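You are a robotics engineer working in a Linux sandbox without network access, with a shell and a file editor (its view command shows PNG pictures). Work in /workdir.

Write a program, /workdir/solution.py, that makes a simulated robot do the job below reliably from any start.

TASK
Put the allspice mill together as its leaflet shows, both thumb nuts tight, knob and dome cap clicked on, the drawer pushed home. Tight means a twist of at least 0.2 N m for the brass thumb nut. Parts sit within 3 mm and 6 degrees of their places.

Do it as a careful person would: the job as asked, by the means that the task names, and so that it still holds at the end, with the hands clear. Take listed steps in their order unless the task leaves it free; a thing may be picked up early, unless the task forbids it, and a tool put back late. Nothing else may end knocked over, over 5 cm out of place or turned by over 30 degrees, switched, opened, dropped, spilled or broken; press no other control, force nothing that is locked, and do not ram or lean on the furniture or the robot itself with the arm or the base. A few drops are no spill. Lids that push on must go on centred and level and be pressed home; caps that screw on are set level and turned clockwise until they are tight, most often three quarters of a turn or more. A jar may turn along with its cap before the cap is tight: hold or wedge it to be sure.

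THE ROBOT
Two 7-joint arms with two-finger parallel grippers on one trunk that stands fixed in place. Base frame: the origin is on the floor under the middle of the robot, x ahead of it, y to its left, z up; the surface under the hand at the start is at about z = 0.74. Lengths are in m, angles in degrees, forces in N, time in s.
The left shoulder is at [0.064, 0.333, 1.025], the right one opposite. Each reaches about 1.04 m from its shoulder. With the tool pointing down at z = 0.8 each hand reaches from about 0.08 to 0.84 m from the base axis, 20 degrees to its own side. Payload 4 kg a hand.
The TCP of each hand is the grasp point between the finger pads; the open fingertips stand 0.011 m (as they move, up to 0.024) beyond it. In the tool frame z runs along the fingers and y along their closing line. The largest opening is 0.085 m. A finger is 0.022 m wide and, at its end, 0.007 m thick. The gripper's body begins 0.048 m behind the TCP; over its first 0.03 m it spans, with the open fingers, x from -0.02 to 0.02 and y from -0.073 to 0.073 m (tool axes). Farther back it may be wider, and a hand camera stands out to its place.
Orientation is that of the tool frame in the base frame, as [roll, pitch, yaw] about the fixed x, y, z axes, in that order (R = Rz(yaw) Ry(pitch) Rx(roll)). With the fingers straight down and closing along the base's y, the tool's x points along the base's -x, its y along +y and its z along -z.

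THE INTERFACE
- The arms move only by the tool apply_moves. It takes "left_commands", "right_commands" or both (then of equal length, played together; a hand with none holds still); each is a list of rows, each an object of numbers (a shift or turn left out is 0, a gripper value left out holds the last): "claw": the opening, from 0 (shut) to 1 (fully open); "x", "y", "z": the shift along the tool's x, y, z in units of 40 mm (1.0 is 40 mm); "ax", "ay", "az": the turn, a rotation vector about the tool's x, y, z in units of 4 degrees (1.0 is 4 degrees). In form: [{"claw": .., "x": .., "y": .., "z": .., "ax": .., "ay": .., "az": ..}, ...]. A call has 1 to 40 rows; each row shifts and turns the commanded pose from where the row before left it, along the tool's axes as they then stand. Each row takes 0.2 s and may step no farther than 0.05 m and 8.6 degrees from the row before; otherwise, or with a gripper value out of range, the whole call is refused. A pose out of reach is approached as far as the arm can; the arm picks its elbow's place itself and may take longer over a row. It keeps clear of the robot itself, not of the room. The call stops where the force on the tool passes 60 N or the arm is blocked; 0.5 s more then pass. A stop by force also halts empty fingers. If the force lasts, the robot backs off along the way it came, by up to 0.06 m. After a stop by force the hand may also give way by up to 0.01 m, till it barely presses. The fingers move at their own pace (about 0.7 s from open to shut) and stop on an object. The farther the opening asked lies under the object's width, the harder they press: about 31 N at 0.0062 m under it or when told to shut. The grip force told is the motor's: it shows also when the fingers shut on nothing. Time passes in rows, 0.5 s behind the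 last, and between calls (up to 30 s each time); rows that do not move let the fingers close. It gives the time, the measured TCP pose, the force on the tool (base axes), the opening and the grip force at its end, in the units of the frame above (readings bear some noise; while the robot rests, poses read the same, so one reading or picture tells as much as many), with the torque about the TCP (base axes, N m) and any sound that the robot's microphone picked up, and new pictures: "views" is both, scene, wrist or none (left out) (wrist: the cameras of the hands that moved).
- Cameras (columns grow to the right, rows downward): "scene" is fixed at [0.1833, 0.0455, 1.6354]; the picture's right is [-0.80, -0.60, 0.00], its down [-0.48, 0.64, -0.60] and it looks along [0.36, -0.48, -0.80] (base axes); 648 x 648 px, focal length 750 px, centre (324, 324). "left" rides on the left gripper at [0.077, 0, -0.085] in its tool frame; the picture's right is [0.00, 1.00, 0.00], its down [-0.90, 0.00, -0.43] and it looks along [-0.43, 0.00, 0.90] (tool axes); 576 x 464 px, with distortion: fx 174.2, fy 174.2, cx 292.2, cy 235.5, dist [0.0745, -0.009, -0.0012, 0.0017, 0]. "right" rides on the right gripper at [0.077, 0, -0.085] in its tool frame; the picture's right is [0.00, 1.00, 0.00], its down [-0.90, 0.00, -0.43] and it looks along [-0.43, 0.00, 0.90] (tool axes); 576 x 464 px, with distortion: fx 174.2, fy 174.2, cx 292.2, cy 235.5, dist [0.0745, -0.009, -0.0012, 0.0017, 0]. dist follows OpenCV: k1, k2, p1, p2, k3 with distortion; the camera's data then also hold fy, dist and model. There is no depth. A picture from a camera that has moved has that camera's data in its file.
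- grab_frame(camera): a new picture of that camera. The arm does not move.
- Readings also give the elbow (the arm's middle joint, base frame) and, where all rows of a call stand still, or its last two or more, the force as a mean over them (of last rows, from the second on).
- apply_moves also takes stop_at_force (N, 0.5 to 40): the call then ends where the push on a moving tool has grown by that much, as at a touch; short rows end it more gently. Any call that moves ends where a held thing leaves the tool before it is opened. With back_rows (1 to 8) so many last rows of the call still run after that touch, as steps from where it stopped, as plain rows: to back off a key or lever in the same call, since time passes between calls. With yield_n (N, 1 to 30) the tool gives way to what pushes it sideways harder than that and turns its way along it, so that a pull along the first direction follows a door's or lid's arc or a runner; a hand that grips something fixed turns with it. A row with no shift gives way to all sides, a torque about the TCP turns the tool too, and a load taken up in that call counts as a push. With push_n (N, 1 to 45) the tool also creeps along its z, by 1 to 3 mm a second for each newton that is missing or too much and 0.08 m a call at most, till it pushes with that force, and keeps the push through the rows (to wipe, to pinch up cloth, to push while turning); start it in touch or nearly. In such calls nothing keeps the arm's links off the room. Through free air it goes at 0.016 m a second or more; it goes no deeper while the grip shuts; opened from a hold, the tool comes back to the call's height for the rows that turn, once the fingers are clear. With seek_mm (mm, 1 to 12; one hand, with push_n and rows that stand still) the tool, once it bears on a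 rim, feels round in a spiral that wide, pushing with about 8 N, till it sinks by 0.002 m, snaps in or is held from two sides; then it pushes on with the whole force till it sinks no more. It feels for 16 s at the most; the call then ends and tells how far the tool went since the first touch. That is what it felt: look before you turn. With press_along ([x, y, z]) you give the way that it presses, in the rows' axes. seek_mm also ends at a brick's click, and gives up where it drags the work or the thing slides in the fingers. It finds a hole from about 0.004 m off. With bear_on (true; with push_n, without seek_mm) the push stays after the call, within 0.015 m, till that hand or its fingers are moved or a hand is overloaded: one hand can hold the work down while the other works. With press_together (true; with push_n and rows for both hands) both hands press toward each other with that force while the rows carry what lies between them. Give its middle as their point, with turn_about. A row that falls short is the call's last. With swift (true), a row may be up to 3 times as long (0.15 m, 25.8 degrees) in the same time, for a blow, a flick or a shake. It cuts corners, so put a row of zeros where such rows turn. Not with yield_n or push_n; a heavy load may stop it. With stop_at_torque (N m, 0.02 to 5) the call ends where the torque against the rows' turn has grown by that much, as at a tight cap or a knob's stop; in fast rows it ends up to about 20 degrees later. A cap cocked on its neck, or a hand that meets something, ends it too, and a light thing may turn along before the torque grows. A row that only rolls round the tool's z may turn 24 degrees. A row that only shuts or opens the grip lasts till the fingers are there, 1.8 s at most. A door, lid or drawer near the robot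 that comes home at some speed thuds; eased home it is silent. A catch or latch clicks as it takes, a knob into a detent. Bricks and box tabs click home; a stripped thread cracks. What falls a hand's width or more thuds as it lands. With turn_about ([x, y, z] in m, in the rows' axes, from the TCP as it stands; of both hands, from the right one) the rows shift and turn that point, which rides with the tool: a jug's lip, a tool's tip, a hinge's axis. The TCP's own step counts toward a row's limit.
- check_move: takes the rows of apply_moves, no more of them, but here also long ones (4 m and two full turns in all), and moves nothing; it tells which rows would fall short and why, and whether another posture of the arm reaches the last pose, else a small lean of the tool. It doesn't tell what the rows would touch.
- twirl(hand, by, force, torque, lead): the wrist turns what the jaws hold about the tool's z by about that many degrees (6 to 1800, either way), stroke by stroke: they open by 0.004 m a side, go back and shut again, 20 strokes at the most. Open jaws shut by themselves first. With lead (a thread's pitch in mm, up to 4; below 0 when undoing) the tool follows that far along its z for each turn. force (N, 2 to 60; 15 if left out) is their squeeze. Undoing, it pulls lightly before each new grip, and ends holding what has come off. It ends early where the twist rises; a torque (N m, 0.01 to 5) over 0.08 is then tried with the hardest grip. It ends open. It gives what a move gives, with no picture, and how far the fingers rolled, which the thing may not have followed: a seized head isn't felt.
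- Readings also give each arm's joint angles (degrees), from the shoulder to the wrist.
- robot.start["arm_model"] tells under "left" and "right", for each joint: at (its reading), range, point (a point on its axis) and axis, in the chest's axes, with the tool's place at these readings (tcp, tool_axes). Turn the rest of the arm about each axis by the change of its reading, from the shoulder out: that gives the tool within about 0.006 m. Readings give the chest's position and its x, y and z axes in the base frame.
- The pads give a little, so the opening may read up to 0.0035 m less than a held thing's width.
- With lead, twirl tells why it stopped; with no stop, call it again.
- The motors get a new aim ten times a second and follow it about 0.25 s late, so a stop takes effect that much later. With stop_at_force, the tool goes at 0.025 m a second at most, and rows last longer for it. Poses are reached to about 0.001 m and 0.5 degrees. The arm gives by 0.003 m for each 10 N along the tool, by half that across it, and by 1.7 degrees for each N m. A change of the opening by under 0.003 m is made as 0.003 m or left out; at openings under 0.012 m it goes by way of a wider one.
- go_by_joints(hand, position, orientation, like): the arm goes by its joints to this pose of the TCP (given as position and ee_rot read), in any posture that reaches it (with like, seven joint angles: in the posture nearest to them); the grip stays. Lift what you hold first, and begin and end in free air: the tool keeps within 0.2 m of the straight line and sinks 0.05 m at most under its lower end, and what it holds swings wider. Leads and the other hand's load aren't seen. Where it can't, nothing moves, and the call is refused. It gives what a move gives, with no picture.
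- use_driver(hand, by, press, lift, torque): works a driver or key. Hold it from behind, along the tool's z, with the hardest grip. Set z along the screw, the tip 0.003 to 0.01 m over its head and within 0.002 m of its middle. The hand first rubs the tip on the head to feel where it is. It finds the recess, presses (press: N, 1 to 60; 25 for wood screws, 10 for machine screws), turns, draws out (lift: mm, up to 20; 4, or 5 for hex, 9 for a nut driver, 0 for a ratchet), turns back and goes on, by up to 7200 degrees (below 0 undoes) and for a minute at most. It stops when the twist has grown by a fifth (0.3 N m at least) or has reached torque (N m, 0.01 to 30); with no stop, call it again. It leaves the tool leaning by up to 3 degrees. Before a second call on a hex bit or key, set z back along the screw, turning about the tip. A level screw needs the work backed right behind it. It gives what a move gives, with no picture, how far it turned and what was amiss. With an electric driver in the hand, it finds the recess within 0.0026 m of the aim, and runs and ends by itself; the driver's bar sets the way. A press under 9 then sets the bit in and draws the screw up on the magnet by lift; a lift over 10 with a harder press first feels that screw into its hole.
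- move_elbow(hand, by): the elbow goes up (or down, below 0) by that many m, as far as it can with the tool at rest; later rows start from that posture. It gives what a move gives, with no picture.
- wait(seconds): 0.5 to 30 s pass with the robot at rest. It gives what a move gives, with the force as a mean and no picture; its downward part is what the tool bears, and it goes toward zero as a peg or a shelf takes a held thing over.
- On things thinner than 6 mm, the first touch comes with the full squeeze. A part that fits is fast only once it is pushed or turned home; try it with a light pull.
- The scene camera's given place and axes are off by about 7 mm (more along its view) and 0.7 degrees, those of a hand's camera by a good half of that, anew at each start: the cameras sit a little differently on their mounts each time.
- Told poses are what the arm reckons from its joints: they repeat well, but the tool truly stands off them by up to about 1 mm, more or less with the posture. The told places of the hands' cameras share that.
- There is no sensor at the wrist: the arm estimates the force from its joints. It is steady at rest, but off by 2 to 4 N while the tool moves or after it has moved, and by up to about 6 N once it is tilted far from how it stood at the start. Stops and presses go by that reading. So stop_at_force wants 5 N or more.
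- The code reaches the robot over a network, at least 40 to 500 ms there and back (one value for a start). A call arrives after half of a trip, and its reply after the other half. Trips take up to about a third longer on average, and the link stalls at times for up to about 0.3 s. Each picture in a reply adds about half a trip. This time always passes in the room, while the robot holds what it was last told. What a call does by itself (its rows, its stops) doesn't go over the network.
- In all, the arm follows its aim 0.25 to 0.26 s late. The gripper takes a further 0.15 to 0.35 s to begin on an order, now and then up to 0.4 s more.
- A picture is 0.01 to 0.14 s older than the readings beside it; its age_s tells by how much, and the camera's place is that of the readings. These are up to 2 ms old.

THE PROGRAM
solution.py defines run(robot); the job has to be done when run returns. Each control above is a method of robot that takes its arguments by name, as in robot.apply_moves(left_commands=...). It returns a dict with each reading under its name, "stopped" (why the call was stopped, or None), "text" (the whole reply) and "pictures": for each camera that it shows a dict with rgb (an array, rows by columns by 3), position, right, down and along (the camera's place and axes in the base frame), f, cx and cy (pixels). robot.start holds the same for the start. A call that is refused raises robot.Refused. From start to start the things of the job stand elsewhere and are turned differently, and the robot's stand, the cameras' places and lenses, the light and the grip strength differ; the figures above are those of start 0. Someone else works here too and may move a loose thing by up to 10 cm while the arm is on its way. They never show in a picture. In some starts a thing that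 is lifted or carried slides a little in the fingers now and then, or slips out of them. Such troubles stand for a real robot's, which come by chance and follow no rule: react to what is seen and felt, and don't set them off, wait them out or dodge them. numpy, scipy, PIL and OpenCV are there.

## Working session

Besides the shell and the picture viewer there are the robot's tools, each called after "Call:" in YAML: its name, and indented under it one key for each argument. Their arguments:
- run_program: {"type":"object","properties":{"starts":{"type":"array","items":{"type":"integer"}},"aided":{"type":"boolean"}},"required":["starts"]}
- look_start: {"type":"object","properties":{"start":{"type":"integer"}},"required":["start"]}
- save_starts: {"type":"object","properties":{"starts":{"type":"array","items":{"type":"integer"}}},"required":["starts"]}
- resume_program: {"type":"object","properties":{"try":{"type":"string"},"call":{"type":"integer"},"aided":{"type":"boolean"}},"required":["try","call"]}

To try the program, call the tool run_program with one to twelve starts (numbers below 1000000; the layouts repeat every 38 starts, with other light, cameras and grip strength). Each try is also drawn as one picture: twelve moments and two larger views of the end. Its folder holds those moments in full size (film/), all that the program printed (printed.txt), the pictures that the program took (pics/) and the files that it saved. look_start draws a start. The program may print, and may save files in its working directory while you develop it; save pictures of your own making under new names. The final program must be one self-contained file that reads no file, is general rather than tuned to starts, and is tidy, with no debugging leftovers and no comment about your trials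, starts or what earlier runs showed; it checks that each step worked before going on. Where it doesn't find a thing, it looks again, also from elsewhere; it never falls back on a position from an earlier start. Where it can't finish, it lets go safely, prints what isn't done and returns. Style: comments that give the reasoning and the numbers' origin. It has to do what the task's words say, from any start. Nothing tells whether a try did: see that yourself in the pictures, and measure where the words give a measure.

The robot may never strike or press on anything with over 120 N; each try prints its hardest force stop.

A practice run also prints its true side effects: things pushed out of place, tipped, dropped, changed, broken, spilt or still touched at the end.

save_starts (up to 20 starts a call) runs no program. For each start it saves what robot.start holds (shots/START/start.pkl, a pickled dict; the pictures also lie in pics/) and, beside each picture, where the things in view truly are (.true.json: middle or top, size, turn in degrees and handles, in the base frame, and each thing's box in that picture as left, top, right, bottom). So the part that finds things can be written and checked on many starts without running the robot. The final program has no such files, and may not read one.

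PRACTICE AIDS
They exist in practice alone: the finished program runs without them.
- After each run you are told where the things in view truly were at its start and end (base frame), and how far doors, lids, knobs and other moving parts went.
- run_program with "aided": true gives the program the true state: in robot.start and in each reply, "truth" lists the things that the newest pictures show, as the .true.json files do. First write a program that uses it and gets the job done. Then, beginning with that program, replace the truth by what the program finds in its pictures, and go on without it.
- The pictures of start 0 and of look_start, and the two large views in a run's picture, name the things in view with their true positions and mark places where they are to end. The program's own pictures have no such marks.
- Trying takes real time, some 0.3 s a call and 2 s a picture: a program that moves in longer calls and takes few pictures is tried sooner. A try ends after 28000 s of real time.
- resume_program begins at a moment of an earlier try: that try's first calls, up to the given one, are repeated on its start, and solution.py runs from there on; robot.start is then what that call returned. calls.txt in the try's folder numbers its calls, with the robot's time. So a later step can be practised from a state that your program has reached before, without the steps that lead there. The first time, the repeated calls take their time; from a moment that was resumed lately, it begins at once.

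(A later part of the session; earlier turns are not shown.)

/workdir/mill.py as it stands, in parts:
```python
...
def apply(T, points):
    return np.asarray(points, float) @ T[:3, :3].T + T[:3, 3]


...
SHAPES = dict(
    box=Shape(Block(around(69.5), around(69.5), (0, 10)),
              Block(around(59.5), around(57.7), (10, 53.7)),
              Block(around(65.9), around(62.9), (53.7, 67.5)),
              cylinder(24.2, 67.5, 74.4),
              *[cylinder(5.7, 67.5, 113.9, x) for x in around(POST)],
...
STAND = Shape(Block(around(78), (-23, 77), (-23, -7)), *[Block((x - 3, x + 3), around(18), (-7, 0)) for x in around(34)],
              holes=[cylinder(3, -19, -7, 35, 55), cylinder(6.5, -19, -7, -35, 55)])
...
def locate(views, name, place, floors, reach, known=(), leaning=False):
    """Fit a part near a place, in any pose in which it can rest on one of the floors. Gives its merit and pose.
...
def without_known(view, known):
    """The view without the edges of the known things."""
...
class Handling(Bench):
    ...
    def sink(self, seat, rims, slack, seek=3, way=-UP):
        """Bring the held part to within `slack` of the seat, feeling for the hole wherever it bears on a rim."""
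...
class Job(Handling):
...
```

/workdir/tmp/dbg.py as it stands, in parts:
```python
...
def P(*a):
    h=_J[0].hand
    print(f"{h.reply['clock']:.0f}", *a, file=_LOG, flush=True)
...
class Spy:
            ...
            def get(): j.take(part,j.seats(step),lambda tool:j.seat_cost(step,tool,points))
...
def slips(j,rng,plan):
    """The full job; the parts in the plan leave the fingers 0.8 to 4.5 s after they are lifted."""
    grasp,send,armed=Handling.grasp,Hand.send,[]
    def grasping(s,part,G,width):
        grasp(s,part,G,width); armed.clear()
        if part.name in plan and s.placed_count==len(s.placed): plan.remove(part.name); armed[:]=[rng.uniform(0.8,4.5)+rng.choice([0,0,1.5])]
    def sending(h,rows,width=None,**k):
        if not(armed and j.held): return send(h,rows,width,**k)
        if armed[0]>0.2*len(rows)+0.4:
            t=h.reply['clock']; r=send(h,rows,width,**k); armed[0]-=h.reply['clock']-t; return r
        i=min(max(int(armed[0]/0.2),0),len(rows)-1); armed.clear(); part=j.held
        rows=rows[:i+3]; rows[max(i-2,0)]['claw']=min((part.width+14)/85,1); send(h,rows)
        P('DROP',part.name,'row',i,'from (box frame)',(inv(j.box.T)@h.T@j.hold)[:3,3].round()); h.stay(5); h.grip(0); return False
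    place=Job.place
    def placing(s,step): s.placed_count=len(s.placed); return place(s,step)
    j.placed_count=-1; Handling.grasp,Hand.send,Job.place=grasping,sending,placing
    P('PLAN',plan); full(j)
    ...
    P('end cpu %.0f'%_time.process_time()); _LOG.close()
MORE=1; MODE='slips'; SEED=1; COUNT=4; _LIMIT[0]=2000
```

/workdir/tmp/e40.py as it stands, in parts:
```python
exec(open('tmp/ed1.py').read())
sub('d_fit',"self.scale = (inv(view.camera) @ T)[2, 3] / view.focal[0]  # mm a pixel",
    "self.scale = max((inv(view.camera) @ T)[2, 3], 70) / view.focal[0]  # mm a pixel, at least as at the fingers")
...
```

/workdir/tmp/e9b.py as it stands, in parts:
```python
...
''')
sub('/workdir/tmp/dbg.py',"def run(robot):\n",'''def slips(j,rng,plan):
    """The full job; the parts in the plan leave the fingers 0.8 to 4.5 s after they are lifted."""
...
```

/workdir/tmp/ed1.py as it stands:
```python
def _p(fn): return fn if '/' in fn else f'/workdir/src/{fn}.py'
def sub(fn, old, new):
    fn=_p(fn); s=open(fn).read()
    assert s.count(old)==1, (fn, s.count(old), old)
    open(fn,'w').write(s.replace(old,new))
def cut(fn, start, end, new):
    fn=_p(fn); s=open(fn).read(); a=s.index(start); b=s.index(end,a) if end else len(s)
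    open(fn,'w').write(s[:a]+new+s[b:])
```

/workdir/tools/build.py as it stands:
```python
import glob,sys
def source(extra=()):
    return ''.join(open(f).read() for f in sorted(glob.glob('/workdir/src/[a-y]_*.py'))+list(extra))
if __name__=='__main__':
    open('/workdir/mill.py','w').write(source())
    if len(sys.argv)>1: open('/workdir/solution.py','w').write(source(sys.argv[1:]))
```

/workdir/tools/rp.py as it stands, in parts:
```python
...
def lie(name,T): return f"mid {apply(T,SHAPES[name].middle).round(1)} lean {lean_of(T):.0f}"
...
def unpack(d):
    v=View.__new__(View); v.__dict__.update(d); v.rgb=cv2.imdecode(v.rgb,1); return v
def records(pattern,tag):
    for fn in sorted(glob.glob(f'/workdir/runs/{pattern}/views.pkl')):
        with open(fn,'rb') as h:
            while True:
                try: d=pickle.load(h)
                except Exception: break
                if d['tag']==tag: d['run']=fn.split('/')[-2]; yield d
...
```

```bash
cd /workdir; grep -n "self.scale =" src/*; sed -i "s/sub('d_fit'/sub('c_camera'/" tmp/e40.py; python3 tmp/e40.py; python3 tools/build.py; diff -r tmp/src_036 src | grep -c '^[<>]'
export OMP_NUM_THREADS=1 OPENBLAS_NUM_THREADS=1
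cat > tmp/r1.py <<'EOF'
exec(open('tools/rp.py').read())
import time
for d in records('037_start19','examine'):
    print(d.keys())
    views=[unpack(v) for v in d['view']]
    known=[(SHAPES[n],T) for (n,T,pl,h),own in zip(d['parts'],d['own']) if not own]+[(STAND,d['stand'])]
    views=[without_known(v,known) for v in views]
    t=time.process_time(); m,T=locate(views,'spindle',apply(d['guess'],SHAPES['spindle'].middle)[:2],[740,756,808],24,known); print(m,lie('spindle',T),time.process_time()-t)
    t=time.process_time(); m,T=locate(views,'spindle',np.array([670.,-202.]),[740,756,808],24,known); print(m,lie('spindle',T),time.process_time()-t)
EOF
timeout 400 python3 tmp/r1.py
```

```text
src/c_camera.py:129:        self.scale = (inv(view.camera) @ T)[2, 3] / view.focal[0]  # mm a pixel
51
dict_keys(['tag', 'clock', 'view', 'parts', 'hold', 'truth', 'table', 'stand', 'name', 'guess', 'found', 'own', 'run'])
0.3429662553380187 mid [ 652.6 -203.4  748.3] lean 98 25.292582664
0.4035956828566568 mid [ 648.3 -202.9  748.5] lean 95 26.372171803
dict_keys(['tag', 'clock', 'view', 'parts', 'hold', 'truth', 'table', 'stand', 'name', 'guess', 'found', 'own', 'run'])
0.42758418797286457 mid [ 648.2 -203.2  747.8] lean 96 25.942526942000008
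0.43111954461461083 mid [ 648.2 -203.1  747.8] lean 96 26.896691398
```

```bash
cd /workdir; python3 - <<'EOF'
exec(open('tmp/ed1.py').read())
sub('/workdir/tmp/dbg.py',"""    place=Job.place
    def placing(s,step)""","""    sink=Handling.sink; at_seat=[n for n in ('spindle','cap','knob','nut','crank','bush') if rng.random()<dict(spindle=.5,cap=.7,knob=.6).get(n,.15)]
    if 'spindle' not in at_seat and 'spindle' not in plan and rng.random()<.6: plan.append('spindle')
    P('AT SEAT',at_seat)
    def sinking(s,*a,**k):
        if s.held.name in at_seat and s.held.name not in plan: at_seat.remove(s.held.name); armed[:]=[rng.uniform(0,2.5)]
        return sink(s,*a,**k)
    Handling.sink=sinking
    place=Job.place
    def placing(s,step)""")
sub('/workdir/tmp/dbg.py',"MORE=1; MODE='slips'; SEED=1; COUNT=4; _LIMIT[0]=2000","MORE=1; MODE='slips'; SEED=7; COUNT=1; _LIMIT[0]=1700")
EOF
python3 tools/build.py tmp/dbg.py; export OMP_NUM_THREADS=1 OPENBLAS_NUM_THREADS=1; timeout 200 python3 tmp/mock.py 150 2>&1 | tail -5
```

```text
    if (rep.get('clock') or 0)>_LIMIT[0]: raise TimeUp()
                                          ^^^^^^^^^^^^^^
solution.TimeUp

maxrss MB 244.5234375
```

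Call:
run_program:
  starts: [0,3,6,9,11,14,17,19,22,26,30,35]
  aided: true

```text
start 0: the program ran to its end; ended at 956 s after 360 calls; force stops 0; side effects: none; picture: runs/038_start0/film.png
truly, at the start (base frame, m): walnut mill box middle [0.655, -0.371, 0.806], turned -92.0 degrees; ring burr middle [0.648, -0.549, 0.75], turned -131.0 degrees; burr spindle middle [0.704, -0.183, 0.804], turned -88.0 degrees; copper hopper middle [0.568, -0.223, 0.763], turned 1.0 degrees; iron bridge middle [0.648, -0.15, 0.767], turned -88.0 degrees; brass bush middle [0.508, -0.202, 0.75], turned 115.0 degrees; red grind ring middle [0.604, -0.712, 0.747], turned -42.0 degrees; steel crank middle [0.441, -0.294, 0.749], turned 4.0 degrees; catch drawer middle [0.427, -0.486, 0.76], turned 149.0 degrees; brass thumb nut middle [0.5, -0.386, 0.747], turned 72.0 degrees; brass thumb nut middle [0.733, -0.678, 0.747], turned -152.0 degrees; black dome cap middle [0.724, -0.476, 0.749], turned 9.0 degrees; walnut crank knob middle [0.509, -0.511, 0.754], turned 3.0 degrees; cork stopper middle [0.482, -0.049, 0.752], turned -90.0 degrees; cork stopper middle [0.482, 0.013, 0.752], turned -90.0 degrees; cork stopper middle [0.482, 0.075, 0.752], turned -90.0 degrees
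truly, at the end (base frame, m): walnut mill box middle [0.655, -0.371, 0.806], turned -92.0 degrees; ring burr middle [0.655, -0.371, 0.818], turned -91.0 degrees; burr spindle middle [0.654, -0.371, 0.856], turned -91.0 degrees; copper hopper middle [0.655, -0.372, 0.831], turned -1.0 degrees; iron bridge middle [0.654, -0.371, 0.858], turned -92.0 degrees; brass bush middle [0.654, -0.371, 0.864], turned 113.0 degrees; red grind ring middle [0.654, -0.372, 0.881], turned -26.0 degrees; steel crank middle [0.654, -0.408, 0.898], turned -91.0 degrees; catch drawer middle [0.625, -0.37, 0.772], turned -92.0 degrees; brass thumb nut middle [0.653, -0.423, 0.869], turned 42.0 degrees; brass thumb nut middle [0.656, -0.319, 0.869], turned 165.0 degrees; black dome cap middle [0.654, -0.372, 0.913], turned 14.0 degrees; walnut crank knob middle [0.653, -0.445, 0.906], turned -3.0 degrees; lemongrass stalk middle [0.497, 0.399, 0.787], turned -90.0 degrees; top rail middle [0.497, 0.225, 0.746], turned -88.0 degrees; cork stopper middle [0.482, -0.049, 0.752], turned -90.0 degrees
DONE 952.8

start 3: the program ran to its end; ended at 1383 s after 492 calls; force stops 0; side effects: none; picture: runs/038_start3/film.png
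truly, at the start (base frame, m): walnut mill box middle [0.567, -0.407, 0.806], turned 116.0 degrees; ring burr middle [0.714, -0.557, 0.75], turned 94.0 degrees; burr spindle middle [0.708, -0.188, 0.804], turned -92.0 degrees; copper hopper middle [0.552, -0.147, 0.763], turned -169.0 degrees; iron bridge middle [0.654, -0.152, 0.767], turned -92.0 degrees; brass bush middle [0.595, -0.27, 0.75], turned 155.0 degrees; red grind ring middle [0.655, -0.64, 0.747], turned 13.0 degrees; steel crank middle [0.448, -0.642, 0.749], turned -26.0 degrees; catch drawer middle [0.515, -0.225, 0.76], turned -90.0 degrees; brass thumb nut middle [0.403, -0.279, 0.747], turned -113.0 degrees; brass thumb nut middle [0.567, -0.6, 0.747], turned -89.0 degrees; black dome cap middle [0.701, -0.403, 0.749], turned 41.0 degrees; walnut crank knob middle [0.438, -0.425, 0.754], turned -61.0 degrees; cork stopper middle [0.482, -0.049, 0.752], turned -90.0 degrees; cork stopper middle [0.482, 0.013, 0.752], turned -90.0 degrees; cork stopper middle [0.482, 0.075, 0.752], turned -90.0 degrees
truly, at the end (base frame, m): walnut mill box middle [0.548, -0.417, 0.806], turned 115.0 degrees; ring burr middle [0.549, -0.417, 0.818], turned 113.0 degrees; burr spindle middle [0.547, -0.416, 0.856], turned -155.0 degrees; copper hopper middle [0.548, -0.418, 0.831], turned -173.0 degrees; iron bridge middle [0.548, -0.417, 0.858], turned -64.0 degrees; brass bush middle [0.547, -0.416, 0.864], turned 153.0 degrees; red grind ring middle [0.547, -0.416, 0.881], turned 8.0 degrees; steel crank middle [0.532, -0.383, 0.896], turned 115.0 degrees; catch drawer middle [0.662, -0.357, 0.76], turned 117.0 degrees; brass thumb nut middle [0.526, -0.37, 0.869], turned -150.0 degrees; brass thumb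 nut middle [0.57, -0.465, 0.869], turned -89.0 degrees; black dome cap middle [0.546, -0.415, 0.914], turned 83.0 degrees; walnut crank knob middle [0.516, -0.349, 0.901], turned -47.0 degrees; mill leaflet middle [0.87, -0.324, 0.873], turned -89.0 degrees; spindle stand middle [0.681, -0.152, 0.751], turned -92.0 degrees; rack upright middle [0.627, -0.013, 0.782], turned -90.0 degrees
py", line 2219, in do_step
    self.push_home()
    ~~~~~~~~~~~~~~^^
  File "solution.py", line 2180, in push_home
    raise Trouble("the drawer isn't home")
<run_path>.Trouble: the drawer isn't home

start 6: the program ran to its end; ended at 885 s after 368 calls; force stops 0; side effects: none; picture: runs/038_start6/film.png
truly, at the start (base frame, m): walnut mill box middle [0.656, -0.297, 0.806], turned -87.0 degrees; ring burr middle [0.35, -0.459, 0.75], turned -25.0 degrees; burr spindle middle [0.696, -0.158, 0.804], turned -85.0 degrees; copper hopper middle [0.505, -0.196, 0.763], turned -169.0 degrees; iron bridge middle [0.638, -0.127, 0.767], turned -85.0 degrees; brass bush middle [0.625, -0.409, 0.75], turned 126.0 degrees; red grind ring middle [0.577, -0.445, 0.747], turned -93.0 degrees; steel crank middle [0.559, -0.642, 0.749], turned -78.0 degrees; catch drawer middle [0.396, -0.146, 0.76], turned -94.0 degrees; brass thumb nut middle [0.419, -0.32, 0.747], turned -107.0 degrees; brass thumb nut middle [0.554, -0.514, 0.747], turned -162.0 degrees; black dome cap middle [0.493, -0.449, 0.749], turned 45.0 degrees; walnut crank knob middle [0.483, -0.365, 0.754], turned 69.0 degrees; cork stopper middle [0.482, 0.001, 0.752], turned -90.0 degrees; cork stopper middle [0.482, 0.063, 0.752], turned -90.0 degrees; cork stopper middle [0.482, 0.125, 0.752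], turned -90.0 degrees
truly, at the end (base frame, m): walnut mill box middle [0.656, -0.297, 0.806], turned -87.0 degrees; ring burr middle [0.657, -0.297, 0.818], turned -87.0 degrees; burr spindle middle [0.656, -0.297, 0.856], turned -86.0 degrees; copper hopper middle [0.656, -0.298, 0.831], turned -166.0 degrees; iron bridge middle [0.656, -0.296, 0.858], turned -87.0 degrees; brass bush middle [0.656, -0.297, 0.864], turned 134.0 degrees; red grind ring middle [0.656, -0.297, 0.881], turned -76.0 degrees; steel crank middle [0.659, -0.334, 0.898], turned -86.0 degrees; catch drawer middle [0.626, -0.298, 0.772], turned -87.0 degrees; brass thumb nut middle [0.653, -0.245, 0.869], turned -130.0 degrees; brass thumb nut middle [0.659, -0.349, 0.869], turned 176.0 degrees; black dome cap middle [0.656, -0.298, 0.913], turned 58.0 degrees; walnut crank knob middle [0.661, -0.37, 0.906], turned 78.0 degrees; lemongrass stalk middle [0.497, 0.449, 0.787], turned -90.0 degrees; top rail middle [0.497, 0.275, 0.746], turned -88.0 degrees; cork stopper middle [0.482, 0.125, 0.752], turned -90.0 degrees
DONE 882.3

start 9: the program ran to its end; ended at 788 s after 318 calls; force stops 0; side effects: none; picture: runs/038_start9/film.png
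truly, at the start (base frame, m): walnut mill box middle [0.685, -0.285, 0.806], turned -89.0 degrees; ring burr middle [0.426, -0.276, 0.75], turned -176.0 degrees; burr spindle middle [0.765, -0.15, 0.804], turned -90.0 degrees; copper hopper middle [0.528, -0.251, 0.763], turned 39.0 degrees; iron bridge middle [0.71, -0.115, 0.767], turned -90.0 degrees; brass bush middle [0.866, -0.012, 0.75], turned -54.0 degrees; red grind ring middle [0.647, -0.611, 0.747], turned -174.0 degrees; steel crank middle [0.487, -0.401, 0.749], turned -137.0 degrees; catch drawer middle [0.599, -0.134, 0.76], turned -20.0 degrees; brass thumb nut middle [0.569, -0.538, 0.747], turned -32.0 degrees; brass thumb nut middle [0.626, -0.395, 0.747], turned -144.0 degrees; black dome cap middle [0.605, -0.491, 0.749], turned 160.0 degrees; walnut crank knob middle [0.76, -0.526, 0.754], turned 91.0 degrees; cork stopper middle [0.532, 0.001, 0.752], turned -90.0 degrees; cork stopper middle [0.532, 0.063, 0.752], turned -90.0 degrees; cork stopper middle [0.532, 0.125, 0.752], turned -90.0 degrees
truly, at the end (base frame, m): walnut mill box middle [0.685, -0.285, 0.806], turned -89.0 degrees; ring burr middle [0.685, -0.284, 0.818], turned -90.0 degrees; burr spindle middle [0.685, -0.285, 0.856], turned -89.0 degrees; copper hopper middle [0.686, -0.285, 0.831], turned 43.0 degrees; iron bridge middle [0.685, -0.284, 0.858], turned -89.0 degrees; brass bush middle [0.685, -0.284, 0.864], turned -69.0 degrees; red grind ring middle [0.685, -0.284, 0.881], turned -157.0 degrees; steel crank middle [0.685, -0.321, 0.898], turned -90.0 degrees; catch drawer middle [0.655, -0.286, 0.772], turned -89.0 degrees; brass thumb nut middle [0.685, -0.233, 0.869], turned -40.0 degrees; brass thumb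 nut middle [0.686, -0.337, 0.869], turned -177.0 degrees; black dome cap middle [0.685, -0.285, 0.913], turned 176.0 degrees; walnut crank knob middle [0.685, -0.358, 0.906], turned 91.0 degrees; lemongrass stalk middle [0.547, 0.449, 0.787], turned -90.0 degrees; top rail middle [0.547, 0.275, 0.746], turned -88.0 degrees; cork stopper middle [0.532, 0.125, 0.752], turned -90.0 degrees
DONE 784.1

start 11: the program ran to its end; ended at 1228 s after 438 calls; force stops 0; side effects: none; picture: runs/038_start11/film.png
truly, at the start (base frame, m): walnut mill box middle [0.512, -0.367, 0.806], turned -84.0 degrees; ring burr middle [0.69, -0.408, 0.75], turned -164.0 degrees; burr spindle middle [0.762, -0.204, 0.804], turned -85.0 degrees; copper hopper middle [0.614, -0.11, 0.763], turned -90.0 degrees; iron bridge middle [0.704, -0.174, 0.767], turned -85.0 degrees; brass bush middle [0.747, -0.49, 0.75], turned -117.0 degrees; red grind ring middle [0.554, -0.625, 0.747], turned 133.0 degrees; steel crank middle [0.78, -0.643, 0.749], turned -54.0 degrees; catch drawer middle [0.54, -0.197, 0.76], turned 89.0 degrees; brass thumb nut middle [0.712, -0.308, 0.747], turned 167.0 degrees; brass thumb nut middle [0.419, -0.494, 0.747], turned 138.0 degrees; black dome cap middle [0.578, -0.697, 0.749], turned 75.0 degrees; walnut crank knob middle [0.76, -0.398, 0.754], turned 97.0 degrees; cork stopper middle [0.532, -0.049, 0.752], turned -90.0 degrees; cork stopper middle [0.532, 0.013, 0.752], turned -90.0 degrees; cork stopper middle [0.532, 0.075, 0.752], turned -90.0 degrees
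truly, at the end (base frame, m): walnut mill box middle [0.549, -0.386, 0.806], turned -82.0 degrees; ring burr middle [0.549, -0.386, 0.818], turned -81.0 degrees; burr spindle middle [0.548, -0.386, 0.856], turned -81.0 degrees; copper hopper middle [0.549, -0.386, 0.831], turned -82.0 degrees; iron bridge middle [0.548, -0.385, 0.858], turned -82.0 degrees; red grind ring middle [0.548, -0.386, 0.881], turned 139.0 degrees; steel crank middle [0.555, -0.422, 0.898], turned -80.0 degrees; catch drawer middle [0.519, -0.39, 0.772], turned -82.0 degrees; brass thumb nut middle [0.541, -0.334, 0.869], turned 137.0 degrees; brass thumb nut middle [0.556, -0.437, 0.869], turned 126.0 degrees; black dome cap middle [0.548, -0.387, 0.913], turned 101.0 degrees; walnut crank knob middle [0.561, -0.458, 0.906], turned 17.0 degrees; lemongrass stalk middle [0.547, 0.399, 0.787], turned -90.0 degrees; top rail middle [0.547, 0.225, 0.746], turned -88.0 degrees; cork stopper middle [0.532, -0.049, 0.752], turned -90.0 degrees
DONE 1224.3

start 14: the program ran to its end; ended at 1703 s after 495 calls; force stops 0; side effects: mill nut is still touched; picture: runs/038_start14/film.png
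truly, at the start (base frame, m): walnut mill box middle [0.651, -0.52, 0.806], turned -91.0 degrees; ring burr middle [0.492, -0.606, 0.75], turned 129.0 degrees; burr spindle middle [0.703, -0.252, 0.804], turned -96.0 degrees; copper hopper middle [0.383, -0.291, 0.763], turned 55.0 degrees; iron bridge middle [0.653, -0.211, 0.767], turned -96.0 degrees; brass bush middle [0.553, -0.275, 0.75], turned -36.0 degrees; red grind ring middle [0.599, -0.402, 0.747], turned 150.0 degrees; steel crank middle [0.584, -0.713, 0.749], turned -52.0 degrees; catch drawer middle [0.449, -0.391, 0.76], turned 76.0 degrees; brass thumb nut middle [0.643, -0.342, 0.747], turned -72.0 degrees; brass thumb nut middle [0.693, -0.677, 0.747], turned -42.0 degrees; black dome cap middle [0.588, -0.353, 0.749], turned -170.0 degrees; walnut crank knob middle [0.489, -0.501, 0.754], turned -167.0 degrees; rack upright middle [0.627, -0.013, 0.782], turned -90.0 degrees; header sign middle [0.701, 0.015, 0.83], turned -90.0 degrees; cork stopper middle [0.482, -0.049, 0.752], turned -90.0 degrees
truly, at the end (base frame, m): walnut mill box middle [0.651, -0.52, 0.806], turned -91.0 degrees; ring burr middle [0.651, -0.52, 0.818], turned 89.0 degrees; burr spindle middle [0.651, -0.52, 0.856], turned -98.0 degrees; copper hopper middle [0.652, -0.519, 0.831], turned 61.0 degrees; iron bridge middle [0.651, -0.519, 0.858], turned -91.0 degrees; brass bush middle [0.553, -0.275, 0.75], turned -36.0 degrees; red grind ring middle [0.585, -0.432, 0.747], turned 129.0 degrees; steel crank middle [0.584, -0.713, 0.749], turned -52.0 degrees; catch drawer middle [0.519, -0.446, 0.76], turned 79.0 degrees; brass thumb nut middle [0.653, -0.468, 0.872], turned 52.0 degrees; brass thumb nut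 middle [0.65, -0.572, 0.869], turned -72.0 degrees; black dome cap middle [0.588, -0.353, 0.749], turned -170.0 degrees; walnut crank knob middle [0.489, -0.501, 0.754], turned -167.0 degrees; mill leaflet middle [0.881, -0.39, 0.873], turned -92.0 degrees; spindle stand middle [0.679, -0.214, 0.751], turned -96.0 degrees; lemongrass stalk middle [0.497, 0.399, 0.787], turned -90.0 degrees
^^^^^^^^^^^^^^^^^^^^^^^^^^^^^
  File "solution.py", line 2260, in g
    if (rep.get('clock') or 0)>_LIMIT[0]: raise TimeUp()
                                          ^^^^^^^^^^^^^^
<run_path>.TimeUp

start 17: the program ran to its end; ended at 1040 s after 416 calls; force stops 0; side effects: none; picture: runs/038_start17/film.png
truly, at the start (base frame, m): walnut mill box middle [0.475, -0.56, 0.806], turned -72.0 degrees; ring burr middle [0.741, -0.398, 0.75], turned -155.0 degrees; burr spindle middle [0.815, -0.2, 0.804], turned -90.0 degrees; copper hopper middle [0.535, -0.137, 0.763], turned -69.0 degrees; iron bridge middle [0.76, -0.165, 0.767], turned -90.0 degrees; brass bush middle [0.709, -0.179, 0.75], turned 62.0 degrees; red grind ring middle [0.706, -0.515, 0.747], turned 140.0 degrees; steel crank middle [0.458, -0.41, 0.749], turned 165.0 degrees; catch drawer middle [0.611, -0.37, 0.76], turned -104.0 degrees; brass thumb nut middle [0.826, -0.687, 0.747], turned -146.0 degrees; brass thumb nut middle [0.621, -0.25, 0.747], turned 83.0 degrees; black dome cap middle [0.492, -0.318, 0.749], turned -85.0 degrees; walnut crank knob middle [0.722, -0.593, 0.754], turned -4.0 degrees; cork stopper middle [0.582, -0.049, 0.752], turned -90.0 degrees; cork stopper middle [0.582, 0.013, 0.752], turned -90.0 degrees; cork stopper middle [0.582, 0.075, 0.752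], turned -90.0 degrees
truly, at the end (base frame, m): walnut mill box middle [0.475, -0.559, 0.806], turned -72.0 degrees; ring burr middle [0.475, -0.559, 0.818], turned 107.0 degrees; burr spindle middle [0.475, -0.559, 0.856], turned -71.0 degrees; copper hopper middle [0.476, -0.558, 0.831], turned -66.0 degrees; iron bridge middle [0.474, -0.558, 0.858], turned -72.0 degrees; brass bush middle [0.474, -0.559, 0.864], turned 154.0 degrees; red grind ring middle [0.475, -0.56, 0.881], turned 162.0 degrees; steel crank middle [0.486, -0.593, 0.898], turned -71.0 degrees; catch drawer middle [0.447, -0.568, 0.772], turned -72.0 degrees; brass thumb nut middle [0.491, -0.608, 0.869], turned 151.0 degrees; brass thumb nut middle [0.46, -0.509, 0.869], turned 64.0 degrees; black dome cap middle [0.475, -0.56, 0.913], turned -80.0 degrees; walnut crank knob middle [0.498, -0.628, 0.906], turned 1.0 degrees; lemongrass stalk middle [0.597, 0.399, 0.787], turned -90.0 degrees; cork stopper middle [0.582, -0.049, 0.752], turned -90.0 degrees
DONE 1035.8

start 19: the program ran to its end; ended at 1007 s after 390 calls; force stops 0; side effects: none; picture: runs/038_start19/film.png
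truly, at the start (base frame, m): walnut mill box middle [0.633, -0.307, 0.806], turned -166.0 degrees; ring burr middle [0.702, -0.487, 0.75], turned 5.0 degrees; burr spindle middle [0.749, -0.152, 0.804], turned -99.0 degrees; copper hopper middle [0.479, -0.21, 0.763], turned 42.0 degrees; iron bridge middle [0.7, -0.108, 0.767], turned -99.0 degrees; brass bush middle [0.766, -0.268, 0.75], turned -177.0 degrees; red grind ring middle [0.597, -0.548, 0.747], turned -66.0 degrees; steel crank middle [0.743, -0.653, 0.749], turned -148.0 degrees; catch drawer middle [0.427, -0.462, 0.76], turned -157.0 degrees; brass thumb nut middle [0.53, -0.512, 0.747], turned -134.0 degrees; brass thumb nut middle [0.673, -0.572, 0.747], turned -121.0 degrees; black dome cap middle [0.747, -0.324, 0.749], turned -81.0 degrees; walnut crank knob middle [0.587, -0.428, 0.754], turned 114.0 degrees; cork stopper middle [0.532, 0.001, 0.752], turned -90.0 degrees; rack upright middle [0.677, 0.037, 0.782], turned -90.0 degrees; cork stopper middle [0.532, 0.063, 0.752], turned -90.0 degrees
truly, at the end (base frame, m): walnut mill box middle [0.632, -0.306, 0.806], turned -167.0 degrees; ring burr middle [0.632, -0.306, 0.818], turned 13.0 degrees; burr spindle middle [0.632, -0.307, 0.856], turned -74.0 degrees; copper hopper middle [0.631, -0.306, 0.831], turned 10.0 degrees; iron bridge middle [0.633, -0.307, 0.858], turned 13.0 degrees; red grind ring middle [0.632, -0.307, 0.881], turned -52.0 degrees; steel crank middle [0.596, -0.315, 0.898], turned -166.0 degrees; catch drawer middle [0.625, -0.277, 0.772], turned -167.0 degrees; brass thumb nut middle [0.581, -0.318, 0.869], turned -140.0 degrees; brass thumb nut middle [0.682, -0.295, 0.869], turned -136.0 degrees;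 black dome cap middle [0.631, -0.307, 0.913], turned -90.0 degrees; walnut crank knob middle [0.561, -0.324, 0.906], turned 122.0 degrees; lemongrass stalk middle [0.547, 0.449, 0.787], turned -90.0 degrees; top rail middle [0.547, 0.275, 0.746], turned -88.0 degrees; cork stopper middle [0.532, 0.125, 0.752], turned -90.0 degrees
DONE 1003.0

start 22: the program ran to its end; ended at 779 s after 335 calls; force stops 0; side effects: none; picture: runs/038_start22/film.png
truly, at the start (base frame, m): walnut mill box middle [0.709, -0.316, 0.806], turned 93.0 degrees; ring burr middle [0.616, -0.536, 0.75], turned -12.0 degrees; burr spindle middle [0.804, -0.162, 0.804], turned -88.0 degrees; copper hopper middle [0.664, -0.125, 0.763], turned -70.0 degrees; iron bridge middle [0.748, -0.128, 0.767], turned -88.0 degrees; brass bush middle [0.522, -0.105, 0.75], turned 88.0 degrees; red grind ring middle [0.772, -0.484, 0.747], turned 174.0 degrees; steel crank middle [0.501, -0.392, 0.749], turned -178.0 degrees; catch drawer middle [0.52, -0.298, 0.76], turned -69.0 degrees; brass thumb nut middle [0.538, -0.592, 0.747], turned -87.0 degrees; brass thumb nut middle [0.703, -0.558, 0.747], turned 18.0 degrees; black dome cap middle [0.583, -0.412, 0.749], turned -178.0 degrees; walnut crank knob middle [0.657, -0.46, 0.754], turned 71.0 degrees; cork stopper middle [0.582, 0.001, 0.752], turned -90.0 degrees; cork stopper middle [0.582, 0.063, 0.752], turned -90.0 degrees; cork stopper middle [0.582, 0.125, 0.752], turned -90.0 degrees
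truly, at the end (base frame, m): walnut mill box middle [0.633, -0.316, 0.806], turned 94.0 degrees; ring burr middle [0.634, -0.317, 0.818], turned -85.0 degrees; burr spindle middle [0.633, -0.316, 0.856], turned -87.0 degrees; copper hopper middle [0.634, -0.316, 0.831], turned -66.0 degrees; iron bridge middle [0.633, -0.317, 0.858], turned -86.0 degrees; brass bush middle [0.633, -0.316, 0.864], turned 84.0 degrees; red grind ring middle [0.633, -0.316, 0.881], turned 160.0 degrees; steel crank middle [0.631, -0.28, 0.898], turned 93.0 degrees; catch drawer middle [0.663, -0.314, 0.772], turned 94.0 degrees; brass thumb nut middle [0.637, -0.368, 0.869], turned -118.0 degrees; brass thumb nut middle [0.63, -0.264, 0.869], turned 5.0 degrees; black dome cap middle [0.633, -0.315, 0.913], turned 166.0 degrees; walnut crank knob middle [0.629, -0.243, 0.906], turned 71.0 degrees; lemongrass stalk middle [0.597, 0.449, 0.787], turned -90.0 degrees; top rail middle [0.597, 0.275, 0.746], turned -88.0 degrees
DONE 775.0

start 26: the program ran to its end; ended at 929 s after 364 calls; force stops 0; side effects: none; picture: runs/038_start26/film.png
truly, at the start (base frame, m): walnut mill box middle [0.647, -0.385, 0.806], turned -87.0 degrees; ring burr middle [0.511, -0.625, 0.75], turned -37.0 degrees; burr spindle middle [0.661, -0.225, 0.804], turned -87.0 degrees; copper hopper middle [0.478, -0.11, 0.763], turned 175.0 degrees; iron bridge middle [0.604, -0.194, 0.767], turned -87.0 degrees; brass bush middle [0.802, -0.049, 0.75], turned -100.0 degrees; red grind ring middle [0.578, -0.716, 0.747], turned 2.0 degrees; steel crank middle [0.509, -0.368, 0.749], turned -130.0 degrees; catch drawer middle [0.47, -0.225, 0.76], turned 63.0 degrees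; brass thumb nut middle [0.382, -0.526, 0.747], turned -80.0 degrees; brass thumb nut middle [0.387, -0.398, 0.747], turned -12.0 degrees; black dome cap middle [0.436, -0.372, 0.749], turned -87.0 degrees; walnut crank knob middle [0.642, -0.599, 0.754], turned 82.0 degrees; cork stopper middle [0.482, 0.013, 0.752], turned -90.0 degrees; cork stopper middle [0.482, -0.049, 0.752], turned -90.0 degrees; cork stopper middle [0.482, 0.075, 0.752], turned -90.0 degrees
truly, at the end (base frame, m): walnut mill box middle [0.647, -0.385, 0.806], turned -87.0 degrees; ring burr middle [0.648, -0.385, 0.818], turned -87.0 degrees; burr spindle middle [0.647, -0.385, 0.856], turned -87.0 degrees; copper hopper middle [0.648, -0.385, 0.831], turned 178.0 degrees; iron bridge middle [0.646, -0.384, 0.858], turned -87.0 degrees; brass bush middle [0.647, -0.385, 0.864], turned -128.0 degrees; red grind ring middle [0.647, -0.385, 0.881], turned 21.0 degrees; steel crank middle [0.649, -0.421, 0.898], turned -87.0 degrees; catch drawer middle [0.617, -0.386, 0.772], turned -87.0 degrees; brass thumb nut middle [0.644, -0.333, 0.869], turned -75.0 degrees; brass thumb nut middle [0.65, -0.437, 0.869], turned -35.0 degrees; black dome cap middle [0.647, -0.386, 0.913], turned -83.0 degrees; walnut crank knob middle [0.65, -0.458, 0.906], turned 105.0 degrees; lemongrass stalk middle [0.497, 0.399, 0.787], turned -90.0 degrees; spindle stand middle [0.631, -0.192, 0.751], turned -87.0 degrees; top rail middle [0.497, 0.225, 0.746], turned -88.0 degrees
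DONE 925.8

start 30: the program ran to its end; ended at 1262 s after 466 calls; force stops 0; side effects: none; picture: runs/038_start30/film.png
truly, at the start (base frame, m): walnut mill box middle [0.623, -0.423, 0.806], turned 159.0 degrees; ring burr middle [0.728, -0.584, 0.75], turned -138.0 degrees; burr spindle middle [0.765, -0.234, 0.804], turned -89.0 degrees; copper hopper middle [0.46, -0.309, 0.763], turned 94.0 degrees; iron bridge middle [0.709, -0.199, 0.767], turned -89.0 degrees; brass bush middle [0.84, -0.11, 0.75], turned -162.0 degrees; red grind ring middle [0.753, -0.35, 0.747], turned -169.0 degrees; steel crank middle [0.377, -0.549, 0.749], turned -160.0 degrees; catch drawer middle [0.579, -0.256, 0.76], turned -97.0 degrees; brass thumb nut middle [0.62, -0.637, 0.747], turned -13.0 degrees; brass thumb nut middle [0.505, -0.559, 0.747], turned -136.0 degrees; black dome cap middle [0.633, -0.579, 0.749], turned -70.0 degrees; walnut crank knob middle [0.463, -0.467, 0.754], turned 105.0 degrees; cork stopper middle [0.532, -0.099, 0.752], turned -90.0 degrees; cork stopper middle [0.532, -0.037, 0.752], turned -90.0 degrees; cork stopper middle [0.532, 0.025, 0.752], turned -90.0 degrees
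truly, at the end (base frame, m): walnut mill box middle [0.57, -0.404, 0.806], turned 159.0 degrees; ring burr middle [0.57, -0.404, 0.818], turned 158.0 degrees; burr spindle middle [0.57, -0.404, 0.856], turned -112.0 degrees; copper hopper middle [0.57, -0.405, 0.831], turned 103.0 degrees; iron bridge middle [0.571, -0.404, 0.858], turned -21.0 degrees; brass bush middle [0.57, -0.404, 0.864], turned 59.0 degrees; red grind ring middle [0.57, -0.404, 0.881], turned -161.0 degrees; steel crank middle [0.536, -0.391, 0.898], turned 159.0 degrees; catch drawer middle [0.581, -0.376, 0.772], turned 159.0 degrees; brass thumb nut middle [0.618, -0.423, 0.869], turned 31.0 degrees; brass thumb nut middle [0.521, -0.385, 0.869], turned -99.0 degrees; black dome cap middle [0.569, -0.404, 0.913], turned -57.0 degrees; walnut crank knob middle [0.501, -0.378, 0.906], turned 115.0 degrees; lemongrass stalk middle [0.547, 0.349, 0.787], turned -90.0 degrees; cork stopper middle [0.532, -0.099, 0.752], turned -90.0 degrees; cork stopper middle [0.532, -0.037, 0.752], turned -90.0 degrees
DONE 1259.3

start 35: the program ran to its end; ended at 1034 s after 379 calls; force stops 0; side effects: none; picture: runs/038_start35/film.png
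truly, at the start (base frame, m): walnut mill box middle [0.602, -0.319, 0.806], turned -95.0 degrees; ring burr middle [0.664, -0.577, 0.75], turned -2.0 degrees; burr spindle middle [0.708, -0.125, 0.804], turned -91.0 degrees; copper hopper middle [0.559, -0.098, 0.763], turned -148.0 degrees; iron bridge middle [0.653, -0.089, 0.767], turned -91.0 degrees; brass bush middle [0.418, -0.048, 0.75], turned -135.0 degrees; red grind ring middle [0.404, -0.389, 0.747], turned 73.0 degrees; steel crank middle [0.515, -0.517, 0.749], turned -176.0 degrees; catch drawer middle [0.426, -0.167, 0.76], turned 102.0 degrees; brass thumb nut middle [0.869, -0.553, 0.747], turned -27.0 degrees; brass thumb nut middle [0.417, -0.585, 0.747], turned -148.0 degrees; black dome cap middle [0.433, -0.535, 0.749], turned 142.0 degrees; walnut crank knob middle [0.631, -0.438, 0.754], turned -167.0 degrees; cork stopper middle [0.482, 0.001, 0.752], turned -90.0 degrees; cork stopper middle [0.482, 0.063, 0.752], turned -90.0 degrees; cork stopper middle [0.482, 0.125, 0.752], turned -90.0 degrees
truly, at the end (base frame, m): walnut mill box middle [0.602, -0.319, 0.806], turned -95.0 degrees; ring burr middle [0.602, -0.319, 0.818], turned 84.0 degrees; burr spindle middle [0.602, -0.319, 0.856], turned -95.0 degrees; copper hopper middle [0.603, -0.319, 0.831], turned -152.0 degrees; iron bridge middle [0.602, -0.318, 0.858], turned -95.0 degrees; brass bush middle [0.602, -0.319, 0.864], turned -140.0 degrees; red grind ring middle [0.602, -0.319, 0.881], turned 69.0 degrees; steel crank middle [0.599, -0.355, 0.898], turned -95.0 degrees; catch drawer middle [0.572, -0.316, 0.772], turned -95.0 degrees; brass thumb nut middle [0.607, -0.267, 0.869], turned -111.0 degrees; brass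 thumb nut middle [0.597, -0.37, 0.869], turned -150.0 degrees; black dome cap middle [0.602, -0.319, 0.913], turned 153.0 degrees; walnut crank knob middle [0.596, -0.392, 0.906], turned 179.0 degrees; lemongrass stalk middle [0.497, 0.449, 0.787], turned -90.0 degrees; top rail middle [0.497, 0.275, 0.746], turned -88.0 degrees; cork stopper middle [0.482, 0.125, 0.752], turned -90.0 degrees
DONE 1030.8
```

```bash
cd /workdir; for s in 0 3 6 9 11 14 17 19 22 26 30 35; do echo == $s; grep -E 'DROP|TROUBLE|dropped_in|searched|DONE|Error|heard' runs/038_start$s/log.txt | grep -v '^    #' | cut -c1-150 | head -34; done
```

```text
== 0
118 DROP spindle row 0 from (box frame) [-0.  0. 94.]
122 TROUBLE the spindle slipped out of the fingers
133 dropped_in spindle True lost False [([-1.0, 0.0, 116.0], 0)]
585.0 ['heard: thud']
585 DROP crank row 15 from (box frame) [-10. -39. 189.]
590 TROUBLE the crank slipped out of the fingers
600 dropped_in crank False lost True [([60.0, -147.0, 9.0], 0)]
611 searched crank True truth [ 506. -427.  749.] foot 740 yaw -63.0 tilt 0 in box frame [([60.0, -147.0, 9.0], 0)]
668 TROUBLE the crank wasn't gripped
708 dropped_in crank False lost True [([60.0, -147.0, 9.0], 0)]
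797 searched crank True truth [ 506. -427.  749.] foot 740 yaw -63.0 tilt 0 in box frame [([60.0, -147.0, 9.0], 0)]
865.3 ['heard: snap']
885 DROP cap row 0 from (box frame) [ -0.  -0. 188.]
890 TROUBLE the cap slipped out of the fingers
901 dropped_in cap True lost False [([0.0, -1.0, 174.0], 1)]
908.5 ['heard: snap']
953 DONE
== 3
121 DROP spindle row 0 from (box frame) [ -0.  -0. 100.]
126 TROUBLE the spindle slipped out of the fingers
137 dropped_in spindle True lost False [([1.0, 1.0, 115.0], 0)]
229 DROP nut row 0 from (box frame) [ 51.   1. 145.]
235 TROUBLE the nut slipped out of the fingers
245 dropped_in nut True lost False [([53.0, -0.0, 134.0], 0), ([-172.0, 84.0, 6.0], 0)]
603 DROP crank row 0 from (box frame) [  1.   1. 178.]
611 TROUBLE the crank slipped out of the fingers
622 dropped_in crank True lost False [([38.0, 1.0, 155.0], 5)]
664.8 ['heard: snap']
682 DROP cap row 0 from (box frame) [  3.  -0. 187.]
685.9 ['heard: snap']
687 TROUBLE the cap slipped out of the fingers
699 dropped_in cap True lost False [([4.0, 1.0, 173.0], 2)]
857 searched drawer True truth [ 428. -270.  760.] foot 740 yaw -78.0 tilt 0 in box frame [([186.0, 66.0, 19.0], 0)]
1103 TROUBLE the drawer doesn't go into its place
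1268 TROUBLE the drawer isn't home
1276 TROUBLE the drawer isn't home
1284 TROUBLE the drawer isn't home
1292 TROUBLE the drawer isn't home
1300 TROUBLE the drawer isn't home
1358 TROUBLE the drawer isn't home
1366 TROUBLE the drawer isn't home
1374 TROUBLE the drawer isn't home
1383 TROUBLE the drawer isn't home
    j.prepare(); j.assemble(); P('DONE'); print('DONE',j.hand.reply['clock']); j.withdraw()
== 6
604 searched ring True truth [ 534. -415.  747.] foot 740 yaw -85.0 tilt 0 in box frame [([110.0, -128.0, 8.0], 0)]
685 DROP knob row 0 from (box frame) [ 74.   0. 169.]
689 TROUBLE the knob slipped out of the fingers
699 dropped_in knob True lost False [([74.0, 0.0, 165.0], 5)]
709.4 ['heard: snap']
726 DROP cap row 4 from (box frame) [  99. -119.   92.]
730 TROUBLE the cap slipped out of the fingers
730 dropped_in cap False lost True [([133.0, -158.0, 10.0], 0)]
801 searched cap True truth [ 505. -438.  749.] foot 740 yaw 48.0 tilt 0 in box frame [([133.0, -158.0, 10.0], 0)]
821 DROP cap row 0 from (box frame) [  1.   0. 187.]
827 TROUBLE the cap slipped out of the fingers
837 dropped_in cap True lost False [([1.0, 0.0, 175.0], 1)]
844.2 ['heard: snap']
882 DONE
== 9
124 DROP spindle row 3 from (box frame) [ 1. -0. 91.]
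128 TROUBLE the spindle slipped out of the fingers
141 dropped_in spindle True lost False [([-0.0, -0.0, 116.0], 0)]
155.7 ['heard: thud']
156 DROP hopper row 0 from (box frame) [ -0.  -1. 187.]
162 TROUBLE the hopper slipped out of the fingers
173 dropped_in hopper True lost False [([-0.0, 0.0, 91.0], 0)]
228 DROP nut row 0 from (box frame) [ 52.  -0. 145.]
234 TROUBLE the nut slipped out of the fingers
244 dropped_in nut True lost False [([252.0, -120.0, 7.0], 0), ([52.0, -1.0, 135.0], 0)]
717.1 ['heard: snap']
739.4 ['heard: snap']
784 DONE
== 11
148 DROP spindle row 0 from (box frame) [  1.   1. 100.]
154 TROUBLE the spindle slipped out of the fingers
166 dropped_in spindle False lost True [([4.0, -19.0, 118.0], 20)]
176 searched spindle True truth [ 530. -393.  858.] foot 798 yaw -78.0 tilt 20 in box frame [([4.0, -19.0, 118.0], 20)]
319 DROP nut row 0 from (box frame) [ 51.   0. 138.]
323 TROUBLE the nut slipped out of the fingers
334 dropped_in nut True lost False [([-59.0, 173.0, 7.0], 0), ([50.0, -1.0, 135.0], 0)]
697 DROP crank row 20 from (box frame) [ -0.  -0. 200.]
701 TROUBLE the crank slipped out of the fingers
712 dropped_in crank False lost True [([93.0, 88.0, 9.0], 0)]
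838 searched crank True truth [ 650. -466.  749.] foot 740 yaw -80.0 tilt 0 in box frame [([93.0, 88.0, 9.0], 0)]
912 DROP knob row 0 from (box frame) [ 73.  -1. 174.]
918 TROUBLE the knob slipped out of the fingers
928 dropped_in knob False lost True [([72.0, -11.0, 164.0], 5)]
938 searched knob True truth [ 549. -460.  904.] foot 888 yaw 82.0 tilt 5 in box frame [([72.0, -11.0, 164.0], 5)]
1032 TROUBLE the knob wasn't gripped
1129.9 ['heard: snap']
1151 DROP cap row 0 from (box frame) [  0.  -2. 187.]
1157 TROUBLE the cap slipped out of the fingers
1167 dropped_in cap True lost False [([-1.0, -1.0, 174.0], 1)]
1174.4 ['heard: snap']
1224 DONE
== 14
154 DROP hopper row 5 from (box frame) [-148. -182.   54.]
160 TROUBLE the hopper slipped out of the fingers
160 dropped_in hopper False lost True [([-207.0, -251.0, 24.0], 0)]
237 searched hopper True truth [ 404. -307.  763.] foot 740 yaw 57.0 tilt 0 in box frame [([-207.0, -251.0, 24.0], 0)]
258 TROUBLE the hopper slipped out of the fingers
258 dropped_in hopper False lost True [([-131.0, -144.0, 24.0], 0)]
463 TROUBLE the hopper isn't to be found
463 searched hopper False truth [ 510. -385.  763.] foot 740 yaw 62.0 tilt 0 in box frame [([-131.0, -144.0, 24.0], 0)]
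817.4 ['heard: thud']
819 TROUBLE the nut slipped out of the fingers
831 dropped_in nut False lost True [([-111.0, 108.0, 8.0], 180), ([55.0, -0.0, 130.0], 0)]
951 searched nut True truth [ 761. -409.  747.] foot 740 yaw 134.0 tilt 180 in box frame [([-111.0, 108.0, 8.0], 180), ([55.0, -0.0, 130.0], 0)]
1109 TROUBLE the arm doesn't reach
1126 TROUBLE the nut slipped out of the fingers
1126 dropped_in nut False lost True [([-175.0, 112.0, 14.0], 90), ([55.0, -0.0, 130.0], 0)]
1227 searched nut True truth [ 767. -345.  753.] foot 735 yaw 28.0 tilt 90 in box frame [([-175.0, 112.0, 14.0], 90), ([55.0, -0.0, 130.0], 0)]
1257 TROUBLE the nut wasn't gripped
1285 TROUBLE the nut wasn't gripped
1313 TROUBLE the nut wasn't gripped
1400 TROUBLE the nut wasn't gripped
1470 TROUBLE the nut wasn't gripped
1528 TROUBLE the nut slipped out of the fingers
1528 dropped_in nut False lost True [([-113.0, -103.0, 8.0], 0), ([55.0, 0.0, 130.0], 0)]
1613 searched nut True truth [ 551. -402.  747.] foot 740 yaw 60.0 tilt 0 in box frame [([-113.0, -103.0, 8.0], 0), ([55.0, 0.0, 130.0], 0)]
    j.prepare(); j.assemble(); P('DONE'); print('DONE',j.hand.reply['clock']); j.withdraw()
== 17
92 TROUBLE the burr wasn't gripped
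190 searched burr True truth [ 776. -478.  750.] foot 740 yaw -153.0 tilt 0 in box frame [([13.0, 312.0, 10.0], 0)]
233 DROP spindle row 2 from (box frame) [ 1.  0. 91.]
238 TROUBLE the spindle slipped out of the fingers
249 dropped_in spindle True lost False [([-0.0, -1.0, 116.0], 0)]
664 DROP bush row 16 from (box frame) [-72.  85. 118.]
669 TROUBLE the bush slipped out of the fingers
669 dropped_in bush False lost True [([-141.0, 114.0, 10.0], 180)]
741 searched bush True truth [ 542. -390.  750.] foot 740 yaw 22.0 tilt 180 in box frame [([-141.0, 114.0, 10.0], 180)]
943.2 ['heard: snap']
964 DROP cap row 3 from (box frame) [  1.   0. 178.]
969 TROUBLE the cap slipped out of the fingers
980 dropped_in cap True lost False [([1.0, 0.0, 174.0], 1)]
987.2 ['heard: snap']
1036 DONE
== 19
120 DROP spindle row 0 from (box frame) [ 1.  0. 94.]
124 TROUBLE the spindle slipped out of the fingers
137 dropped_in spindle True lost False [([-1.0, 1.0, 116.0], 0)]
209 DROP nut row 0 from (box frame) [ 52.  -0. 139.]
213 TROUBLE the nut slipped out of the fingers
225 dropped_in nut True lost False [([51.0, -0.0, 135.0], 0), ([24.0, 267.0, 7.0], 0)]
608 DROP crank row 11 from (box frame) [-23. 128.  86.]
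612 TROUBLE the crank slipped out of the fingers
612 dropped_in crank False lost True [([-4.0, 188.0, 9.0], 0)]
702 searched crank True truth [ 677. -488.  749.] foot 740 yaw -170.0 tilt 0 in box frame [([-4.0, 188.0, 9.0], 0)]
767 DROP knob row 0 from (box frame) [ 72.  -0. 165.]
772 TROUBLE the knob slipped out of the fingers
784 dropped_in knob True lost False [([73.0, 0.0, 164.0], 5)]
793.9 ['heard: snap']
808 TROUBLE the cap wasn't gripped
908 searched cap True truth [ 741. -422.  749.] foot 740 yaw -90.0 tilt 0 in box frame [([-81.0, 139.0, 9.0], 0)]
929.2 ['heard: snap']
1003 DONE
== 22
172 DROP spindle row 0 from (box frame) [ 0.  0. 82.]
176 TROUBLE the spindle slipped out of the fingers
188 dropped_in spindle True lost False [([-0.0, 1.0, 116.0], 0)]
268 DROP nut row 0 from (box frame) [ 51.   1. 145.]
274 TROUBLE the nut slipped out of the fingers
285 dropped_in nut True lost False [([-268.0, 114.0, 7.0], 0), ([53.0, 1.0, 135.0], 0)]
680.1 ['heard: snap']
699 DROP cap row 0 from (box frame) [  1.   1. 178.]
704 TROUBLE the cap slipped out of the fingers
714 dropped_in cap True lost False [([2.0, 1.0, 174.0], 1)]
720.6 ['heard: snap']
775 DONE
== 26
115 DROP spindle row 0 from (box frame) [-0. -0. 83.]
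119 TROUBLE the spindle slipped out of the fingers
130 dropped_in spindle True lost False [([-0.0, -1.0, 116.0], 0)]
446 searched nut True truth [ 429. -440.  747.] foot 740 yaw -49.0 tilt 0 in box frame [([42.0, -222.0, 7.0], 0), ([52.0, -1.0, 129.0], 0)]
720 DROP knob row 5 from (box frame) [165. -12.  43.]
724 TROUBLE the knob slipped out of the fingers
724 dropped_in knob False lost True [([195.0, -17.0, 14.0], 0)]
800 searched knob True truth [ 642. -580.  754.] foot 740 yaw 104.0 tilt 0 in box frame [([195.0, -17.0, 14.0], 0)]
828 DROP knob row 0 from (box frame) [ 73.   1. 175.]
834 TROUBLE the knob slipped out of the fingers
844 dropped_in knob True lost False [([74.0, -3.0, 164.0], 5)]
854.0 ['heard: snap']
878.1 ['heard: snap']
926 DONE
== 30
141 DROP spindle row 17 from (box frame) [ -1.   1. 113.]
146 TROUBLE the spindle slipped out of the fingers
157 dropped_in spindle False lost True [([-16.0, -131.0, 8.0], 95)]
310 searched spindle True truth [ 631. -288.  748.] foot 729 yaw 158.0 tilt 95 in box frame [([-16.0, -131.0, 8.0], 95)]
490 DROP nut row 0 from (box frame) [ 53.  -0. 145.]
496 TROUBLE the nut slipped out of the fingers
508 dropped_in nut True lost False [([-129.0, 199.0, 7.0], 0), ([52.0, 0.0, 135.0], 0)]
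795 TROUBLE the bush wasn't gripped
892 searched bush True truth [ 822. -159.  750.] foot 740 yaw -161.0 tilt 0 in box frame [([-146.0, -320.0, 10.0], 0)]
908 TROUBLE the bush slipped out of the fingers
908 dropped_in bush False lost True [([-156.0, -310.0, 10.0], 90)]
980 searched bush True truth [ 828. -173.  750.] foot 739 yaw -149.0 tilt 90 in box frame [([-156.0, -310.0, 10.0], 90)]
1160 DROP knob row 0 from (box frame) [ 72.  -1. 169.]
1165 TROUBLE the knob slipped out of the fingers
1175 dropped_in knob True lost False [([73.0, -1.0, 164.0], 5)]
1184.2 ['heard: snap']
1210.5 ['heard: snap']
1259 DONE
== 35
125 DROP spindle row 2 from (box frame) [-1. -0. 91.]
130 TROUBLE the spindle slipped out of the fingers
141 dropped_in spindle True lost False [([-0.0, -1.0, 117.0], 0)]
157 TROUBLE the hopper wasn't gripped
255 searched hopper True truth [ 568. -181.  763.] foot 740 yaw -146.0 tilt 0 in box frame [([-135.0, -47.0, 24.0], 0)]
334.7 ['heard: thud']
335 DROP nut row 14 from (box frame) [ 70. -14. 161.]
340 TROUBLE the nut slipped out of the fingers
351 dropped_in nut False lost True [([208.0, 287.0, 8.0], 0), ([117.0, -46.0, 8.0], 0)]
467 searched nut True truth [ 546. -432.  747.] foot 740 yaw -126.0 tilt 0 in box frame [([208.0, 287.0, 8.0], 0), ([117.0, -46.0, 8.0], 0)]
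814 DROP bush row 2 from (box frame) [  0.  -2. 178.]
819 TROUBLE the bush slipped out of the fingers
830 dropped_in bush True lost False [([-1.0, -1.0, 125.0], 0)]
927.8 ['heard: snap']
950 DROP cap row 0 from (box frame) [  1.  -1. 187.]
956 TROUBLE the cap slipped out of the fingers
967 dropped_in cap True lost False [([1.0, 0.0, 175.0], 1)]
975.6 ['heard: snap']
1031 DONE
```

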